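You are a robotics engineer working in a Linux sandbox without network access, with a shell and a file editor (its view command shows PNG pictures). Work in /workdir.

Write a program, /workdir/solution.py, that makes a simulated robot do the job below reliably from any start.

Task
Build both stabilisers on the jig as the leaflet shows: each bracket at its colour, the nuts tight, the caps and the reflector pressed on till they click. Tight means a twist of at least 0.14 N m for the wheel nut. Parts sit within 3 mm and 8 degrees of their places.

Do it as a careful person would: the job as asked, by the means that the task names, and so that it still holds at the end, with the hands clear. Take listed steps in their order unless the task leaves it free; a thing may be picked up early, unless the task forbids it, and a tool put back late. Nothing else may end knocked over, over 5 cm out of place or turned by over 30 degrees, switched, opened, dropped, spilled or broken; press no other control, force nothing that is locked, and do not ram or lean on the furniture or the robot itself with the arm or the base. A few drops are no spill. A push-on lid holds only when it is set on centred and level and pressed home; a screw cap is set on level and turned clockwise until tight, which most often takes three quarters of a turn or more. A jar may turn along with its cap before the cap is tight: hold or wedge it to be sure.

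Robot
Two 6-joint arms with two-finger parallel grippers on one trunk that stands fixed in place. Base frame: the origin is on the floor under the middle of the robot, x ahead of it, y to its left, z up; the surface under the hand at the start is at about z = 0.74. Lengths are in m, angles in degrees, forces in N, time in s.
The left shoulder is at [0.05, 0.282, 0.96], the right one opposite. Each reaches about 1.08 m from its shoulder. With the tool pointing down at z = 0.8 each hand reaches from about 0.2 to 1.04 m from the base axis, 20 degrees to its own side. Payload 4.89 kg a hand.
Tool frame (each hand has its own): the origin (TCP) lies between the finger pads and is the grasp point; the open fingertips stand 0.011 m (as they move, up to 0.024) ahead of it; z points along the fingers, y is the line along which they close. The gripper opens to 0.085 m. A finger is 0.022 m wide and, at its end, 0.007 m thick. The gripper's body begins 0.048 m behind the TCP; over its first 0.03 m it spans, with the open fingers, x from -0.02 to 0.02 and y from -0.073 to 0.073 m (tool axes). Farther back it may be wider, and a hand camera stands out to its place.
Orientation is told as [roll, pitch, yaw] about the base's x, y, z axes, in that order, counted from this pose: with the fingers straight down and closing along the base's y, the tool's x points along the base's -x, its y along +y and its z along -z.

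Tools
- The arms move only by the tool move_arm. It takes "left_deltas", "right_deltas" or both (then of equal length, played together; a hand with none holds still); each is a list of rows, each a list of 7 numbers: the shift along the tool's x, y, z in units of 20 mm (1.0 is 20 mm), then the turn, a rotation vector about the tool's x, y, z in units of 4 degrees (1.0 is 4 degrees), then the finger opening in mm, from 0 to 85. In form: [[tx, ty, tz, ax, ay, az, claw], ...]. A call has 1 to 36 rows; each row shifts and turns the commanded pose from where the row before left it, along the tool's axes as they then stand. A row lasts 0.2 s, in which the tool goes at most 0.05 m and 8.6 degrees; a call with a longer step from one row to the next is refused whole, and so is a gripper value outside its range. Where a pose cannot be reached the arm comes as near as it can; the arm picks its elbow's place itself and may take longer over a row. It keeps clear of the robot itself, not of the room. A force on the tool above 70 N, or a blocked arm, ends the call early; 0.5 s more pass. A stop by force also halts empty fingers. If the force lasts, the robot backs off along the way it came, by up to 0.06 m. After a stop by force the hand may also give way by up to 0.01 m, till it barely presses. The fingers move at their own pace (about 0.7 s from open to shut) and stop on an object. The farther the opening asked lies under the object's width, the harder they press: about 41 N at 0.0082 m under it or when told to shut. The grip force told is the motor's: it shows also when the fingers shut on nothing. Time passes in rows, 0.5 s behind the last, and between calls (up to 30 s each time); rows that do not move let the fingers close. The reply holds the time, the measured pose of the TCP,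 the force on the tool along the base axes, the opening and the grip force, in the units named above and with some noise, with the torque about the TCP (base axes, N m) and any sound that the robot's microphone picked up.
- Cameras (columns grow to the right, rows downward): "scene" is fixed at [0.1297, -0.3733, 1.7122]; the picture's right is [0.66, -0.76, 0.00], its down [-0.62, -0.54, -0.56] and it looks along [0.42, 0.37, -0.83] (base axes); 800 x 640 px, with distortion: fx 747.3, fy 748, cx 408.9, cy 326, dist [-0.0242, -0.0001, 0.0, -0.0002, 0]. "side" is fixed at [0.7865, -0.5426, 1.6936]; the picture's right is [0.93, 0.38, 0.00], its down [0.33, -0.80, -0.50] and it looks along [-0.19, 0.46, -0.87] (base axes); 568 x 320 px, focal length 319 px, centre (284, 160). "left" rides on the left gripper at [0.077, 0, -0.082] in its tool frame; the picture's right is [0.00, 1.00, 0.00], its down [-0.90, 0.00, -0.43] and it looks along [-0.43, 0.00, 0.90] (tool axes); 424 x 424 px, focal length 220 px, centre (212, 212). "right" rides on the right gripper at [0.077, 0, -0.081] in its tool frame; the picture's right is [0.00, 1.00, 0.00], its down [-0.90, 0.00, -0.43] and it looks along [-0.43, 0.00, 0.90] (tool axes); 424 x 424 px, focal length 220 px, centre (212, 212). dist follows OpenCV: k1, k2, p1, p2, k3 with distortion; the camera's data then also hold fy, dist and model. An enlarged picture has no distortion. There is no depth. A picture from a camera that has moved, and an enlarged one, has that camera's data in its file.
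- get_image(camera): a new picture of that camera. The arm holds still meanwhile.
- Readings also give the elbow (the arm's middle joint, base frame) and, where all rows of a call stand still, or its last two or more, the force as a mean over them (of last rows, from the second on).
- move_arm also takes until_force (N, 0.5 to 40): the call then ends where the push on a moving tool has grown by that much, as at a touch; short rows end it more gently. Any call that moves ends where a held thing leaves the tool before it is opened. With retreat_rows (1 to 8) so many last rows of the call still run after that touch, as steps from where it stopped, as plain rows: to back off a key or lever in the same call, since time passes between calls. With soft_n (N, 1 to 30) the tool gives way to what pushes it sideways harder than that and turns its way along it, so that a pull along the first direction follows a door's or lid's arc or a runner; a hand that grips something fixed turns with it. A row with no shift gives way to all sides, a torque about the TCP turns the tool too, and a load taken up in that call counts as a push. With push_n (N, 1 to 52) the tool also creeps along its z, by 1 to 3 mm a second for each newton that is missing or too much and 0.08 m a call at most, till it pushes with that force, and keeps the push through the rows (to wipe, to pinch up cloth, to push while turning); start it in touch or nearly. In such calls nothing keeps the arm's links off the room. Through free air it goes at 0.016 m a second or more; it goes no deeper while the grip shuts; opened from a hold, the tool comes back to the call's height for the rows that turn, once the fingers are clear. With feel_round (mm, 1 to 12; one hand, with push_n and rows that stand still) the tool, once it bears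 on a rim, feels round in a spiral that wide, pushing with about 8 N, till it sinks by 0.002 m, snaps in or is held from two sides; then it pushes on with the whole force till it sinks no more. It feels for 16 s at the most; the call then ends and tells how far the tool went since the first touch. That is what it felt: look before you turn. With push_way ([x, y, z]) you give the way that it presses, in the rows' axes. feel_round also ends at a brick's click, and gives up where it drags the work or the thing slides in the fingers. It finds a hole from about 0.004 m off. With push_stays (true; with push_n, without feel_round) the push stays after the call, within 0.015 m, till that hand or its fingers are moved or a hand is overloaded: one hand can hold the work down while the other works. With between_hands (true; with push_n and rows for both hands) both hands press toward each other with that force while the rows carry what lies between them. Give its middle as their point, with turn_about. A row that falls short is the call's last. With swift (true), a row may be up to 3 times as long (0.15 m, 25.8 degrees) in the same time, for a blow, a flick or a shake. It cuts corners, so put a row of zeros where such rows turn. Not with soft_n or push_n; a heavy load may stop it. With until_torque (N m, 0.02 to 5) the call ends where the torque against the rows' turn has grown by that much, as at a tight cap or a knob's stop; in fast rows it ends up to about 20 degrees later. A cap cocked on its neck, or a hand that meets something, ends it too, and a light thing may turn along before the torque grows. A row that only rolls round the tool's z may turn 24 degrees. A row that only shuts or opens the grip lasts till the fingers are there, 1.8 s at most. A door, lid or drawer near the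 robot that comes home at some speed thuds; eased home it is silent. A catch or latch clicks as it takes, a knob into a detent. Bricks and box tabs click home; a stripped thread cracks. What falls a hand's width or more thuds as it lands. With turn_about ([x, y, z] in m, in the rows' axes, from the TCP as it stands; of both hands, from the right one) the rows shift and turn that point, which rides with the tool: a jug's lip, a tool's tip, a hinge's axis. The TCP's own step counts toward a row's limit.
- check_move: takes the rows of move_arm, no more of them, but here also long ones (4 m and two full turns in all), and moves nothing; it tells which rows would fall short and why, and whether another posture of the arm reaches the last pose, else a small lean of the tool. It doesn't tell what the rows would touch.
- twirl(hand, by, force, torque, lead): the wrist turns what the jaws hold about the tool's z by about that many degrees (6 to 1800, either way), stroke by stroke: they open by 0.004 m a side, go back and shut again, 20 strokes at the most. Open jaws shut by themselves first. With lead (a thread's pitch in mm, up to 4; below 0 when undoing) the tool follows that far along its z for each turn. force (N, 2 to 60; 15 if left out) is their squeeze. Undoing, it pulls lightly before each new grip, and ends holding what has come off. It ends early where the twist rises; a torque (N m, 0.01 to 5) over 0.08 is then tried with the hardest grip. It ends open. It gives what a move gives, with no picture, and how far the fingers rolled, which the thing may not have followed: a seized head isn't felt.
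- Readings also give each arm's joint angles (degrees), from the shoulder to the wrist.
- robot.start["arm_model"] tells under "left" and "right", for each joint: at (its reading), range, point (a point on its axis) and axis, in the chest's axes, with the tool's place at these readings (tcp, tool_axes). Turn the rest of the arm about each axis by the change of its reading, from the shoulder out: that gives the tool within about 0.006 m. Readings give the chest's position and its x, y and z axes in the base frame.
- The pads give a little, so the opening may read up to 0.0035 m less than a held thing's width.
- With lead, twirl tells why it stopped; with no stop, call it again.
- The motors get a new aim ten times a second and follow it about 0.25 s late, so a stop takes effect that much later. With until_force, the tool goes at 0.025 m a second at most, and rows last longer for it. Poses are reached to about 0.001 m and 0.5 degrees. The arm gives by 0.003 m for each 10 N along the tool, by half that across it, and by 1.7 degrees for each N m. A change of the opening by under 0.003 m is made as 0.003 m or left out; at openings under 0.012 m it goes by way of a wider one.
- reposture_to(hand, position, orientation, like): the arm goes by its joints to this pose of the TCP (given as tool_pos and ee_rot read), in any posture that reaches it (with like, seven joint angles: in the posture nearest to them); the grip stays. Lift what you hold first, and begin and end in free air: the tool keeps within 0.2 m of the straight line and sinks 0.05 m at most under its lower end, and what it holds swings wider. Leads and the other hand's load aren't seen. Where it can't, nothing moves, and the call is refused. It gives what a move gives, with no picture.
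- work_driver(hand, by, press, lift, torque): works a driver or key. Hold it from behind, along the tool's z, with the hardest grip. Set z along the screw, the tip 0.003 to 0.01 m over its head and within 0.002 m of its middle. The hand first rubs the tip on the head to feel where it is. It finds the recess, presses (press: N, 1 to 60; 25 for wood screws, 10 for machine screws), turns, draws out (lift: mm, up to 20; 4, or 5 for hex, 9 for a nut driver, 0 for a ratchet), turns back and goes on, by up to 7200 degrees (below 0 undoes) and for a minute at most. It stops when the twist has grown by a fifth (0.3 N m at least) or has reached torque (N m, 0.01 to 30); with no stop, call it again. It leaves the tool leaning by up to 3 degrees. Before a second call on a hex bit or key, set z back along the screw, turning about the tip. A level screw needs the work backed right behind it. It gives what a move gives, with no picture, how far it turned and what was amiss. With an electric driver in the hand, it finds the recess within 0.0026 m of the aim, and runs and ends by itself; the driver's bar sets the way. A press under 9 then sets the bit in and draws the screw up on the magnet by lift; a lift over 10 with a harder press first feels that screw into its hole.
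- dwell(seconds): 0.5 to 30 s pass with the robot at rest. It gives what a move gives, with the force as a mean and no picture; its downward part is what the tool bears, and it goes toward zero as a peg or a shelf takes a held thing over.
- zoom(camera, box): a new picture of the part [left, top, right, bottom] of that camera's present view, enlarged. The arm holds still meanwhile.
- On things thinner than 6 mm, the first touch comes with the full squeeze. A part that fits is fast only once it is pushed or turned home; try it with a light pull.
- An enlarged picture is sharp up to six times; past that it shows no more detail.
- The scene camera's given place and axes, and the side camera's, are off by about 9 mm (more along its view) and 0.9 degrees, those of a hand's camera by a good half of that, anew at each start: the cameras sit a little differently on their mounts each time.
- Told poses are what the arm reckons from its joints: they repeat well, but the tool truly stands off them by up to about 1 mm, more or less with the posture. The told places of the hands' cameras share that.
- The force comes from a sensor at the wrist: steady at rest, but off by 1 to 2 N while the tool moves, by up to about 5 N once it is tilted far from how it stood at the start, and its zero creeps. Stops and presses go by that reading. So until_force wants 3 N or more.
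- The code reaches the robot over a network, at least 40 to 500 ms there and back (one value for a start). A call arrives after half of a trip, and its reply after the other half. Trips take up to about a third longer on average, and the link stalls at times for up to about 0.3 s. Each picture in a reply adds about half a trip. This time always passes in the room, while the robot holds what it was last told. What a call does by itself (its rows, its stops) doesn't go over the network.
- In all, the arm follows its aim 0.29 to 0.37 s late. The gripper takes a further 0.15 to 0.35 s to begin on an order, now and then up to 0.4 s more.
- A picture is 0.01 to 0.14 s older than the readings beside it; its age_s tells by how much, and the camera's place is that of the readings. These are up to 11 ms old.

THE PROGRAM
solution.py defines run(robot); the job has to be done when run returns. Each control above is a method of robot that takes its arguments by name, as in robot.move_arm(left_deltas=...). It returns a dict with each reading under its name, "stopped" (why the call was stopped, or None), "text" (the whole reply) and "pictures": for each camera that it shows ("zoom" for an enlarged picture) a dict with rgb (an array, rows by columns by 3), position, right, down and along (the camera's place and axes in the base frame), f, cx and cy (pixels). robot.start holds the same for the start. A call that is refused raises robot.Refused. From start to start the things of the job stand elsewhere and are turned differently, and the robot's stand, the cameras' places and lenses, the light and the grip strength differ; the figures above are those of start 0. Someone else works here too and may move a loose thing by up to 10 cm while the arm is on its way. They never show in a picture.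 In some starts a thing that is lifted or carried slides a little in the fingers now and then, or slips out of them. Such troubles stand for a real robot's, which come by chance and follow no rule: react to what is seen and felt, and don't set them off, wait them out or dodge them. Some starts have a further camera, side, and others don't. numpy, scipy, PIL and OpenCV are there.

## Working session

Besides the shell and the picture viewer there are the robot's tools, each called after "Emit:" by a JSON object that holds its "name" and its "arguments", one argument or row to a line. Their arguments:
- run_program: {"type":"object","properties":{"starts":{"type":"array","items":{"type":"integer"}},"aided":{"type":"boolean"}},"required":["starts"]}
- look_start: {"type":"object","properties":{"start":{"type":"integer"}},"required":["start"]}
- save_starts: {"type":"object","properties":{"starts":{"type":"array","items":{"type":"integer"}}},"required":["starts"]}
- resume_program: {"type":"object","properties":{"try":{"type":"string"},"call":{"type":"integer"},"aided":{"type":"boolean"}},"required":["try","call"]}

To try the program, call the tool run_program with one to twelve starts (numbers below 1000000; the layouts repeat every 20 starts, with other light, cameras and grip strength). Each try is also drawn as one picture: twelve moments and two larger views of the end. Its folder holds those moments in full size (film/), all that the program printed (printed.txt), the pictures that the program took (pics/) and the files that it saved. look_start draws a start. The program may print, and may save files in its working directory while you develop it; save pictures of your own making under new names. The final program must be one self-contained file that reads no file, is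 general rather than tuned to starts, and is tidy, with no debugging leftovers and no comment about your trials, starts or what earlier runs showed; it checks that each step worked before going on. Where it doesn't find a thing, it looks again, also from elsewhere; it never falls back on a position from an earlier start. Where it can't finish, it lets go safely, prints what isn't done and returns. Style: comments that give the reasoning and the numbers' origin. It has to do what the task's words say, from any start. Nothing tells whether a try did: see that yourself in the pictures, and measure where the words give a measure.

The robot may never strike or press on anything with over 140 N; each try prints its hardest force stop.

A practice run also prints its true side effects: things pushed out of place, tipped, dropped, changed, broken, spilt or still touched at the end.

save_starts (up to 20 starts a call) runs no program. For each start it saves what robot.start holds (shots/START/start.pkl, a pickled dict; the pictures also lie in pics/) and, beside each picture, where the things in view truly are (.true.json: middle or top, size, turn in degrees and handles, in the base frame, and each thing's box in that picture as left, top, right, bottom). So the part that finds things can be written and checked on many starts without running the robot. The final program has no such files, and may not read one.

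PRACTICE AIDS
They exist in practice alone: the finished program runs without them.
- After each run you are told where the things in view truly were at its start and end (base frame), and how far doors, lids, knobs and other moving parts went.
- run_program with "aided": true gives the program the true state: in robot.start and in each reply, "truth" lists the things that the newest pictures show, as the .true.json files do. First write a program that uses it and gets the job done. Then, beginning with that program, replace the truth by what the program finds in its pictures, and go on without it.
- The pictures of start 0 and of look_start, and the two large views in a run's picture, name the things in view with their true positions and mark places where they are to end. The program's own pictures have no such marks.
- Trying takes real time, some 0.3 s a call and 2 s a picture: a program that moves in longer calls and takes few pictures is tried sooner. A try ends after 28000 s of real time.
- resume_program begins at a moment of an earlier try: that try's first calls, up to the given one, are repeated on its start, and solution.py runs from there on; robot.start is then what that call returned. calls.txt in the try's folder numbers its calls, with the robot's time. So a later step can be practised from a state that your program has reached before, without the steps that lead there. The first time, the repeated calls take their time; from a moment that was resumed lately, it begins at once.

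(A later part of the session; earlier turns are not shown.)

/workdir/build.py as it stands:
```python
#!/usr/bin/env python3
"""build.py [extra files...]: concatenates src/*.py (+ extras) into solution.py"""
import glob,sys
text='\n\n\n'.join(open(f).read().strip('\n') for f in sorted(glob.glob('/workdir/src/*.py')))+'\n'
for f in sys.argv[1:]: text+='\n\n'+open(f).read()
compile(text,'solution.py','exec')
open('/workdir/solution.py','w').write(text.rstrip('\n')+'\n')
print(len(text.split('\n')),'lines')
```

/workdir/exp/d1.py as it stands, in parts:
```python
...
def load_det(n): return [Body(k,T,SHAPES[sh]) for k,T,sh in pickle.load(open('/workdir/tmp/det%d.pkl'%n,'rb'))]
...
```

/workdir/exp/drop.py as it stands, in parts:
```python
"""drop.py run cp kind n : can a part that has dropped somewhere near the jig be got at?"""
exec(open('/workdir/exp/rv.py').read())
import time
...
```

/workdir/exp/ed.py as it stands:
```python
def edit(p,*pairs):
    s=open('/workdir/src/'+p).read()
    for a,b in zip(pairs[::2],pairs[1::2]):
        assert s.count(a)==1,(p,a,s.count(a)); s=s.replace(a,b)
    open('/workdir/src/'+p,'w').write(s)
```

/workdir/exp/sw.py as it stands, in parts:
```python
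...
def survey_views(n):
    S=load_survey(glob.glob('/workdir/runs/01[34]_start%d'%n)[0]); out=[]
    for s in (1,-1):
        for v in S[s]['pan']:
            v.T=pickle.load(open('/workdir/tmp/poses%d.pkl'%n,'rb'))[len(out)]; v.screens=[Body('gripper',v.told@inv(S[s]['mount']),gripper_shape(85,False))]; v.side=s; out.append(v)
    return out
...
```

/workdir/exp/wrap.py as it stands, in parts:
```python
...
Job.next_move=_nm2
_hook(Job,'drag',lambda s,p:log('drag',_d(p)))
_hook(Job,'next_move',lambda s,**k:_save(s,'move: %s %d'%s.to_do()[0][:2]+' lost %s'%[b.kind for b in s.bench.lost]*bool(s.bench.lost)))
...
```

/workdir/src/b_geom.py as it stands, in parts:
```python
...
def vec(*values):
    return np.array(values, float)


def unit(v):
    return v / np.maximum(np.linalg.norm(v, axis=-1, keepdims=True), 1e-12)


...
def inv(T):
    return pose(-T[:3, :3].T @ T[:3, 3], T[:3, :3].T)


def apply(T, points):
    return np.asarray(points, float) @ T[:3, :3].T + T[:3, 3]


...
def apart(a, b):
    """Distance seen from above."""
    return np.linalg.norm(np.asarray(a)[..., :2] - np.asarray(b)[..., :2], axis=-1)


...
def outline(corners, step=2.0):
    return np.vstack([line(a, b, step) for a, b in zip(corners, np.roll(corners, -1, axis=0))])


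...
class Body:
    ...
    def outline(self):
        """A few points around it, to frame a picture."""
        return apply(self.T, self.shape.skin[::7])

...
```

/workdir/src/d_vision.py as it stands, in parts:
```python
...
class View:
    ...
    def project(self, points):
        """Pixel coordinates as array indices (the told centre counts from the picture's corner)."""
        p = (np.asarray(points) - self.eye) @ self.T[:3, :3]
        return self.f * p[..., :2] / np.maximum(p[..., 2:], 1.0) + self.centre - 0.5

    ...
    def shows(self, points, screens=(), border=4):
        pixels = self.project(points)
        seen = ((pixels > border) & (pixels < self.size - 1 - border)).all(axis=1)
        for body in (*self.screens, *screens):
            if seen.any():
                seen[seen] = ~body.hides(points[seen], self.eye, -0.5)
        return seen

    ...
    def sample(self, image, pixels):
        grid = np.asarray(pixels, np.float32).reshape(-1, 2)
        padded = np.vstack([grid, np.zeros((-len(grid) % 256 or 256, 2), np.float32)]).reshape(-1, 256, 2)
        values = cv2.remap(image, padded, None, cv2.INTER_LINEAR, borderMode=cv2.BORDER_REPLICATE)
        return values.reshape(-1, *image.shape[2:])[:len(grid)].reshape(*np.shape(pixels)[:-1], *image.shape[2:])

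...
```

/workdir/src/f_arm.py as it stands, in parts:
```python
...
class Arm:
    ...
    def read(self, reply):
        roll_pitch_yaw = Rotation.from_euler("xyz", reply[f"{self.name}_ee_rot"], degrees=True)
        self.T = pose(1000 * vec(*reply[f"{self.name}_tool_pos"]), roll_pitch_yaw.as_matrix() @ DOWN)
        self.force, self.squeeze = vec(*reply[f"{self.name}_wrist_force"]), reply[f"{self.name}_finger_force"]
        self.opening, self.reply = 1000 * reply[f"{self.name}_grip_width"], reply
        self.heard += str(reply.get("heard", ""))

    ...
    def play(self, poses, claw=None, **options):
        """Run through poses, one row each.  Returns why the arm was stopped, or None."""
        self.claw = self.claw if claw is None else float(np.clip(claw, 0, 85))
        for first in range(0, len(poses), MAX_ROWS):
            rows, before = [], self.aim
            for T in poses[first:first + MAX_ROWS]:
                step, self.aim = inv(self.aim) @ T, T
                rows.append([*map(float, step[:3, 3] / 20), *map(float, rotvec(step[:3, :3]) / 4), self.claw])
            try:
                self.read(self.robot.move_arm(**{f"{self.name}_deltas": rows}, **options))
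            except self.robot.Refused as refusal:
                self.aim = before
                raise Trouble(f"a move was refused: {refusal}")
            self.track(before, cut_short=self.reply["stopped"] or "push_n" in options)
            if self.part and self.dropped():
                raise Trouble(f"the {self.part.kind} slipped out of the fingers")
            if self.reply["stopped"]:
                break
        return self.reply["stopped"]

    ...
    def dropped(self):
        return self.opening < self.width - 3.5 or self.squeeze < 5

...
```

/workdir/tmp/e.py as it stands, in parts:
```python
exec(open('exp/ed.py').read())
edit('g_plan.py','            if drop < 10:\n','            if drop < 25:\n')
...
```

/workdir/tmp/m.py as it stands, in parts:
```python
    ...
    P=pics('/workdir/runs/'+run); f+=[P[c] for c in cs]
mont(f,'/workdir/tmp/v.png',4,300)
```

```bash
cd /workdir; sed -i "s/_hook(Job,'drag',/_hook(Job,'found_at_seat',None,lambda s,r,c,st:r and log('found at seat',_d(s.bench.loose[-1])))\n_hook(Job,'drag',/" exp/wrap.py; python3 build.py exp/wrap.py
```

```text
2258 lines
```

Emit:
{"name": "resume_program", "arguments": {
  "try": "038_start25",
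  "call": 1061
}}

```text
start 25: the program ran to its end; ended at 2407 s after 214 calls; force stops 0; side effects: none; picture: runs/040_start25/film.png
truly, at the start (base frame, m): wheel bolt middle [0.674, 0.132, 0.785], turned -81.0 degrees; green-banded bracket middle [0.829, 0.32, 0.77], turned -165.0 degrees; thick spacer middle [0.859, 0.195, 0.746], turned -94.0 degrees; wheel washer middle [0.659, 0.231, 0.759], turned -81.0 degrees; brass bush middle [0.891, 0.084, 0.763], turned 38.0 degrees; stabiliser wheel middle [1.035, 0.407, 0.755], turned 131.0 degrees; wheel washer middle [0.622, 0.124, 0.759], turned -81.0 degrees; wheel bolt middle [0.779, -0.168, 0.785], turned -92.0 degrees; red-banded bracket middle [0.856, -0.232, 0.77], turned -3.0 degrees; thick spacer middle [0.851, -0.41, 0.746], turned 123.0 degrees; wheel washer middle [0.775, -0.268, 0.759], turned -92.0 degrees; brass bush middle [0.771, -0.407, 0.755], turned 81.0 degrees; stabiliser wheel middle [1.027, -0.298, 0.755], turned 63.0 degrees; wheel washer middle [0.727, -0.167, 0.759], turned -92.0 degrees; wheel nut middle [0.615, 0.174, 0.763], turned -81.0 degrees; hub cap middle [0.606, 0.308, 0.761], turned -160.0 degrees
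truly, at the end (base frame, m): green-banded bracket middle [0.825, 0.116, 0.778], turned -90.0 degrees; stabiliser wheel middle [0.895, -0.035, 0.829], turned 105.0 degrees; red-banded bracket middle [0.824, -0.036, 0.778], turned -89.0 degrees; stabiliser wheel middle [0.896, 0.114, 0.829], turned 87.0 degrees; wheel washer middle [0.895, -0.035, 0.846], turned -88.0 degrees; wheel nut middle [0.894, -0.035, 0.852], turned -151.0 degrees; hub cap middle [0.896, 0.114, 0.85], turned 147.0 degrees; wheel nut middle [0.896, 0.115, 0.852], turned -67.0 degrees; hub cap middle [0.895, -0.035, 0.85], turned 16.0 degrees; round reflector middle [0.785, -0.036, 0.762], turned -99.0 degrees
Setback: the nut slipped out of the fingers.
Setback: the nut slipped out of the fingers.
Setback: the nut slipped out of the fingers.
Setback: the nut slipped out of the fingers.
TO DO 0
```

```bash
cd /workdir; cut -c1-290 runs/040_start25/log.txt | sed -e "s/{'hand.*0.28}//" | head -60
```

```text
1061    0.0  == move: nut -1  [cp 1061] cpu 0 real 0
1065 1903.3  measure bolt [894.04 -34.87 788.48] ax[0.24 0.06] s0.81 yaw -59.0 moved [-0.02  0.46 -0.2 ] 
1069 1909.4  measure nut [546.28  21.11 739.53] ax[ 0.02 -0.24] s0.78 yaw -89.6 moved [-0.23  0.28 -0.31] 
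1069 1909.4  pick nut right cost 3.86 open 27 [544.98  20.35 766.56] tilt 3 posture [288.65   0.01]
1075 1919.1  in hand [ 0.36  0.02 26.4 ] lean [0.1  3.43] s0.84 moved 0.47 w 16.8
1075 1919.1  == put on right  [cp 1075] cpu 2 real 19
1077 1922.6  in hand [ 0.31  0.02 26.47] lean [0.1  3.53] s0.75 moved 0.13 w 16.8
1082 1928.5  settle [ 0.44 -0.09  0.22] -> [ 0.64 -0.09  0.32]
1083 1931.0    > move_arm {'until_force': 5.0} | stopped in row the force on the tool changed by  [] [892.5 -35.4 881.8] F [1.9, 1.6, 0.9] M [-0.15, 0.12, 0.01] 0.0168 1.3
1083 1931.0  lowered: short 9.28 F [1.9 1.6 0.9] at [892.5 -35.4 881.8] posture [ 9.9  -1.23]
1083 1931.0  == screw  [cp 1083] cpu 2 real 45
1084 1972.1    > twirl  |  ['fingers rolled: 540.0', 'strokes: 5'] [889.4 -35.4 880.9] F [0.9, 0.6, -0.4] M [-0.04, 0.11, 0.0] 0.0272 1.3
1085 1973.5  !! TROUBLE the nut slipped out of the fingers
1085 1973.5  == move: nut -1  [cp 1085] cpu 2 real 223
1087 1976.6  == move: nut -1 lost ['nut']  [cp 1087] cpu 2 real 225
1091 1980.6  measure nut [894.09 -34.63 852.95] ax[0.11 0.66] s0.70 yaw 16.8 moved [-0.02  0.54  1.87] 
1091 1980.6  measure nut [894.07 -34.83 852.92] ax[-1.29  0.89] s0.71 yaw 14.3 moved [-0.04  0.34  6.84] 
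1091 1980.6  measure nut [894.05 -34.64 853.09] ax[0.2  0.53] s0.70 yaw 16.6 moved [-0.06  0.53 -2.99] 
1091 1980.6  measure nut [894.08 -34.69 853.  ] ax[-0.16  0.48] s0.72 yaw -104.8 moved [-0.15  0.02 -0.08] 
1091 1980.6  found at seat nut [894.08 -34.69 853.  ] ax[-0.16  0.48] s0.72 yaw -104.8
1091 1980.6  == move: nut -1  [cp 1091] cpu 3 real 229
1095 1987.6  measure bolt [894.24 -33.89 788.51] ax[-0.06  0.12] s0.47 yaw -59.0 moved [0.2  0.98 0.02] 
1099 1993.1  measure nut [893.83 -35.08 853.62] ax[-0.6   1.05] s0.72 yaw -104.8 moved [-0.25 -0.39  0.62] 
1099 1993.1  pick nut right cost 4.70 open 27 [892.48 -35.42 880.18] tilt 3 posture [ 9.15 -1.17]
1103 2000.0  == screw  [cp 1103] cpu 4 real 251
1104 2041.7    > twirl  |  ['fingers rolled: 540.0', 'strokes: 5'] [889.9 -36.  879.3] F [0.8, 1.3, 0.2] M [-0.13, 0.1, -0.01] 0.0272 1.0
1105 2043.1  !! TROUBLE the nut slipped out of the fingers
1105 2043.1  == move: nut -1  [cp 1105] cpu 4 real 412
1107 2046.3  == move: nut -1 lost ['nut']  [cp 1107] cpu 4 real 414
1111 2050.3  measure nut [894.02 -34.79 851.22] ax[-0.22  0.32] s0.70 yaw 16.8 moved [-0.35 -0.97  0.12] 
1111 2050.3  measure nut [893.99 -34.97 851.23] ax[-1.05  0.56] s0.72 yaw 14.7 moved [-0.39 -1.16  5.13] 
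1111 2050.3  measure nut [893.98 -34.98 851.27] ax[-1.04  0.56] s0.72 yaw 14.6 moved [-0.4  -1.17 -4.84] 
1111 2050.3  measure nut [893.97 -34.91 851.26] ax[-0.67  0.47] s0.73 yaw -104.4 moved [ 0.28 -0.09 -0.56] 
1111 2050.3  found at seat nut [893.97 -34.91 851.26] ax[-0.67  0.47] s0.73 yaw -104.4
1111 2050.3  == move: nut -1  [cp 1111] cpu 5 real 419
1115 2060.1  measure bolt [894.24 -34.15 788.67] ax[0.02 0.13] s0.66 yaw -59.0 moved [ 0.01 -0.25  0.17] 
1119 2067.8  measure nut [893.65 -35.15 851.51] ax[-0.72  0.53] s0.67 yaw -104.4 moved [-0.32 -0.23  0.25] 
1119 2067.8  pick nut right cost 6.18 open 27 [892.26 -35.49 878.07] tilt 4 posture [ 9.8  -0.75]
1123 2077.1  == screw  [cp 1123] cpu 6 real 444
1124 2118.1    > twirl  |  ['fingers rolled: 540.0', 'strokes: 5'] [889.9 -36.5 878.7] F [1.1, 1.9, 0.2] M [-0.22, 0.15, 0.01] 0.026 0.5
1125 2119.5  !! TROUBLE the nut slipped out of the fingers
1125 2119.5  == move: nut -1  [cp 1125] cpu 6 real 569
1127 2122.9  == move: nut -1 lost ['nut']  [cp 1127] cpu 6 real 570
1131 2128.7  measure nut [894.   -34.94 848.72] ax[-0.38  0.87] s0.74 yaw 16.6 moved [-0.4  -0.78 -2.56] 
1131 2128.7  measure nut [894.03 -34.92 848.63] ax[-0.4   0.92] s0.73 yaw 16.6 moved [-0.37 -0.76  2.36] 
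1131 2128.7  measure nut [893.97 -35.03 848.72] ax[-0.71  1.08] s0.74 yaw 15.8 moved [-0.44 -0.86 -7.55] 
1131 2128.7  measure nut [894.01 -35.03 848.75] ax[-0.59  0.81] s0.74 yaw -104.3 moved [ 0.    1.18 -0.07] 
1131 2128.7  found at seat nut [894.01 -35.03 848.75] ax[-0.59  0.81] s0.74 yaw -104.3
1131 2128.7  == move: nut -1  [cp 1131] cpu 7 real 575
1135 2138.4  measure bolt [894.   -34.53 788.37] ax[0.15 0.05] s0.45 yaw -59.0 moved [-0.25 -0.38 -0.31] 
1139 2142.8  measure nut [893.65 -34.79 848.59] ax[-0.62  1.07] s0.74 yaw -104.4 moved [-0.36  0.24 -0.16] 
1139 2142.8  pick nut right cost 6.45 open 27 [893.   -37.62 875.68] tilt 7 posture [14.37 60.83]
1143 2149.0  == screw  [cp 1143] cpu 8 real 591
1144 2180.7    > twirl  |  ['fingers rolled: 540.0', 'strokes: 4'] [892.4 -39.5 875.4] F [0.9, 1.3, 0.0] M [-0.12, 0.1, 0.05] 0.0264 119.6
1145 2182.0  !! TROUBLE the nut slipped out of the fingers
1145 2182.0  == move: nut -1  [cp 1145] cpu 8 real 664
1147 2185.3  == move: nut -1 lost ['nut']  [cp 1147] cpu 8 real 666
1151 2190.7  measure nut [894.91 -34.56 846.3 ] ax[0.21 0.2 ] s0.71 yaw 18.4 moved [ 0.85  0.15 -4.66] 
1151 2190.7  measure nut [894.99 -34.56 846.13] ax[-0.03  0.12] s0.73 yaw 18.2 moved [0.93 0.15 0.16] 
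1151 2190.7  measure nut [895.06 -34.82 846.24] ax[-0.91 -0.49] s0.73 yaw 15.4 moved [ 1.   -0.1  -9.72] 
```

```bash
cd /workdir; cat > /tmp/e1.py <<'EOF'
exec(open('exp/ed.py').read())
edit('f_arm.py','''            if self.part and self.dropped():
''','''            if self.part and self.claw < self.width and self.dropped():
''')
EOF
python3 /tmp/e1.py; cut -c1-250 runs/040_start25/log.txt | sed -e "s/{'hand.*0.28}//" | awk '$1>=1151' | grep -E "twirl|measure (nut|cap|refl)|snap|click|lowered" | tail -14; ls runs/038_start21/film | tail -4; ls runs/038_start21 | grep -v cp_
```

```text
1164 2223.5    > twirl  | the twist at tthe twist at the wrist rose to the ['fingers rolled: 8.0', 'strokes: 2', 'stopped: the twist at the wrist rose to the torque asked for'] [89
1170 2231.1  measure nut [894.24 -35.21 846.11] ax[-0.53  0.48] s0.79 yaw -0.5 moved [-0.43 -0.8   0.33] 
1179 2249.4  measure cap [607.09 301.59 748.5 ] ax[-26.39  -3.8 ] s0.77 moved [ 0.69 -0.48  0.12] 
1193 2274.2  lowered: short 1.43 F [0.1 0.9 0.5] at [894.  114.6 866.9] posture [46.91 -3.59]
1200 2287.2    > move_arm {'push_n': 20, 'push_way': [-1.4921468271931039e-05, 0.0006151899235399379, 0.999999810659336]} |  ['heard: snap'] [896.7 114.9 887.4] F [-4.1, 2.5, 20.0] M [-0.12, -0.07, 0.03] 0.0 -3.7
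1205 2291.7  measure cap [895.84 114.77 836.43] ax[-0.16  0.16] s0.77 moved [-0.29  0.06  0.67] 
1214 2310.5  measure cap [ 563.02 -123.52  739.46] ax[-0.06  0.12] s0.90 moved [ 0.29 -0.1  -0.44] 
1228 2335.2  lowered: short 0.76 F [0.4 1.3 1. ] at [891.3 -35.8 865.7] posture [40.59 -1.3 ]
1236 2350.7    > move_arm {'push_n': 32, 'push_way': [0.10454666821250529, -0.002155261125593935, 0.9945176464071137]} |  ['heard: snap'] [895.1 -34.5 887.3] F [-3.0, 1.1, 31.5] M [-0.13, 0.41, 0.01] 0.0 1.3
1241 2355.3  measure cap [894.72 -34.91 836.24] ax[-0.8 -0.1] s0.72 moved [-0.32  0.28  0.58] 
1249 2363.7  measure reflector [ 545.61 -248.88  745.89] ax[-3.29 -0.36] s0.72 moved [ 0.3  -0.23 -0.85] 
1261 2382.9  lowered: short 1.43 F [0.6 2.  0.6] at [785.7 -35.8 779.3] posture [101.19 -18.09]
1269 2397.8    > move_arm {'push_n': 32, 'push_way': [-0.0010630586629582644, -0.0006690410374466907, 0.9999992111448734]} |  ['heard: snap'] [785.2 -36.2 793.2] F [-8.8, -2.4, 32.2] M [-0.34, 0.33, 0.04] 0.0 17.9
1274 2402.3  measure reflector [785.12 -35.98 758.93] ax[-0.02  1.41] s0.75 moved [ 0.13  0.24 -0.49] 
08_927s.png
09_1186s.png
10_1410s.png
11_1733s.png
calls.txt
film
film.png
log.txt
pics
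printed.txt
solution.py
start.pkl
```

```bash
cd /workdir; cat > exp/ends.py <<'EOF'
"""ends.py RUN: the last frames of a batch, cropped around the pink caps -> tmp/v.png; prints the last checks"""
import sys,glob,cv2,numpy as np,re
ims=[]
for f in sorted(glob.glob('/workdir/runs/%s_start*'%sys.argv[1])):
    im=cv2.imread(sorted(glob.glob(f+'/film/11_*'))[-1]); b,g,r=im.astype(int).transpose(2,0,1)
    m=np.uint8((r>g+70)&(b>g+25)); m=cv2.morphologyEx(m,cv2.MORPH_OPEN,np.ones((5,5))); ys,xs=np.nonzero(m)
    x,y=(int(np.mean(xs)),int(np.mean(ys))) if len(xs) else (400,320)
    im=cv2.copyMakeBorder(im,150,150,150,150,0)[y+150-65:y+150+115,x+150-85:x+150+125]
    im=cv2.resize(im,None,fx=1.4,fy=1.4,interpolation=cv2.INTER_CUBIC); cv2.putText(im,f.split('start')[-1],(3,18),0,.6,(0,255,255),2); ims.append(im)
ims+=[0*ims[0]]*(-len(ims)%5)
cv2.imwrite('/workdir/tmp/v.png',np.vstack([np.hstack(ims[i:i+5]) for i in range(0,len(ims),5)]))
EOF
python3 exp/ends.py 038; for n in 21 22 23 24 27 28 36 38 39; do echo -n "$n: twist $(grep -c 'rose to the torque' runs/038_start$n/log.txt) snaps $(grep -c 'heard: snap' runs/038_start$n/log.txt) other: $(grep -o 'heard: [a-z, ]*' runs/038_start$n/log.txt | grep -v snap | tr '\n' ' ') | "; grep "measure reflector" runs/038_start$n/log.txt | tail -1 | cut -c14-90; done
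```

```text
21: twist 2 snaps 3 other:  | measure reflector [585.87 -35.04 760.22] ax[0.09 1.7 ] s0.73 moved [-0.24 -0.
22: twist 2 snaps 3 other:  | measure reflector [636.53 -83.68 758.78] ax[-0.15  1.84] s0.75 moved [ 0.15 -
23: twist 2 snaps 3 other:  | measure reflector [ 686.33 -184.99  759.6 ] ax[-1.34  0.8 ] s0.71 moved [0.17
24: twist 2 snaps 3 other:  | measure reflector [635.53 -34.36 758.68] ax[0.56 0.71] s0.76 moved [ 0.2   0.
27: twist 2 snaps 3 other:  | measure reflector [585.91  12.46 759.65] ax[0.06 0.9 ] s0.73 moved [ 0.08 -0.
28: twist 2 snaps 3 other:  | measure reflector [ 736.98 -133.43  759.21] ax[-0.63  0.82] s0.73 moved [ 0.1
36: twist 2 snaps 3 other:  | measure reflector [ 684.68 -135.64  759.65] ax[-0.04  2.01] s0.76 moved [-0.0
38: twist 2 snaps 3 other:  | measure reflector [636.41 -86.08 759.24] ax[0.61 1.12] s0.72 moved [ 0.22  0.
39: twist 2 snaps 3 other:  | measure reflector [636.57  12.39 759.58] ax[-0.07  1.19] s0.71 moved [ 0.13 -
```

View /workdir/tmp/v.png

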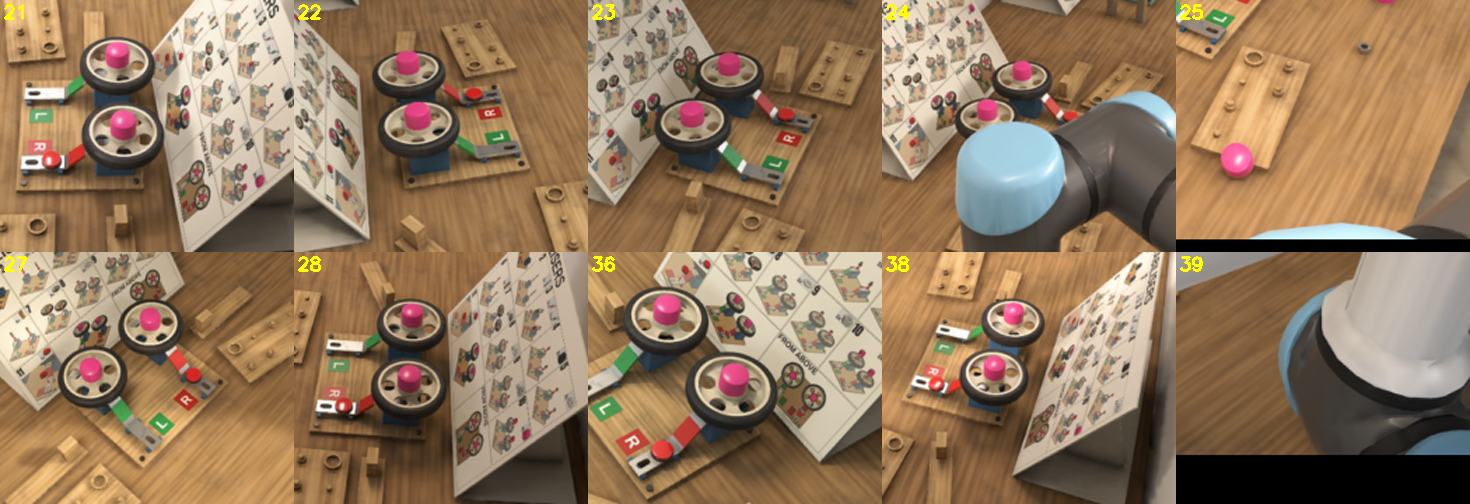

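```bash
cd /workdir; grep -n -A12 "def leaflet_shape" src/c_shapes.py; cat > /tmp/t.py <<'EOF'
import sys; sys.path.insert(0,'/workdir/exp')
import os; os.chdir('/workdir/exp')
from d1 import *
ims=[]
for n in range(20):
    V=survey_views(n); D=load_det(n); j=[b for b in D if b.kind=='jig'][0]
    L=min((b for b in D if b.kind=='leaflet'),key=lambda b:apart(b.middle,j.middle))
    o=L.outline(); loc=apply(inv(L.T),o); top=loc[loc[:,2].argmax()]; up=unit(vec(top[0],0,top[2]))
    u,w=np.meshgrid(np.linspace(210,-210,380),np.linspace(85,0,77))
    P=apply(L.T,(u[...,None]*Y+w[...,None]*up).reshape(-1,3))
    out=np.zeros((len(P),3)); best=np.zeros(len(P))
    for v in V:
        s=v.shows(P)/np.linalg.norm(P-v.eye,axis=1); k=s>best
        if k.any(): out[k]=v.sample(v.rgb,v.project(P[k])); best[k]=s[k]
    im=np.uint8(out.reshape(77,380,3))[:,:260,::-1].copy(); cv2.putText(im,str(n),(2,12),0,.45,(255,0,0),1); ims.append(im); del V
cv2.imwrite('/workdir/tmp/v.png',np.vstack([np.hstack(ims[i:i+4]) for i in range(0,20,4)]))
EOF
OMP_NUM_THREADS=1 timeout 500 python3 /tmp/t.py
```

```text
135:def leaflet_shape():
136-    """An A3 sheet that leans back from a foot plate; origin in the middle of its lower edge."""
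137-    lean, width = pose(R=rot(Y, 27)), (-210, 210)
138-    solids = [Box((0, 4), width, (0, 60), lean, "light"), Box((0, 4), width, (60, 297), lean), Box((2, 190), width, (0, 3)),
139-              Box((100, 190), (-150, 150), (0, 160))]
140-    edges = [line((0, -210, 0.5), (0, 210, 0.5), 5), *(line((0, y, 0), apply(lean, (0, y, 80)), 3) for y in width)]
141-    return Shape(solids, edges, backdrop=surround((0, 190), width, "wood"))
142-
143-
144-SHAPES = {
145-    "bolt": bolt_shape(), "nut": nut_shape(), "wheel": wheel_shape(), "cap": cap_shape(), "reflector": reflector_shape(),
146-    "washer": ring_shape(5.9, 14, 2, "light"), "spacer": ring_shape(6, 9.9, 12, "dark"), "bush": ring_shape(5.4, 7.45, 31, "brass"),
147-    "green bracket": bracket_shape("green"), "red bracket": bracket_shape("red"), "stand": stand_shape(),
```

View /workdir/tmp/v.png

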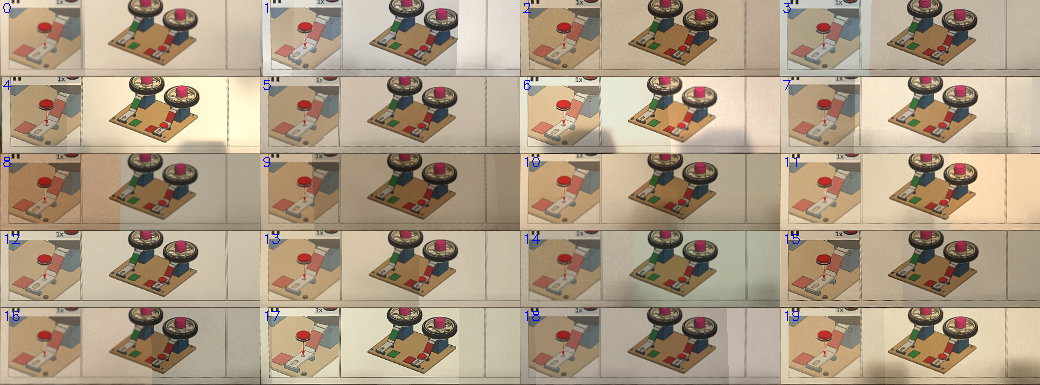

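```bash
cd /workdir; python3 build.py exp/wrap.py
```

```text
2258 lines
```

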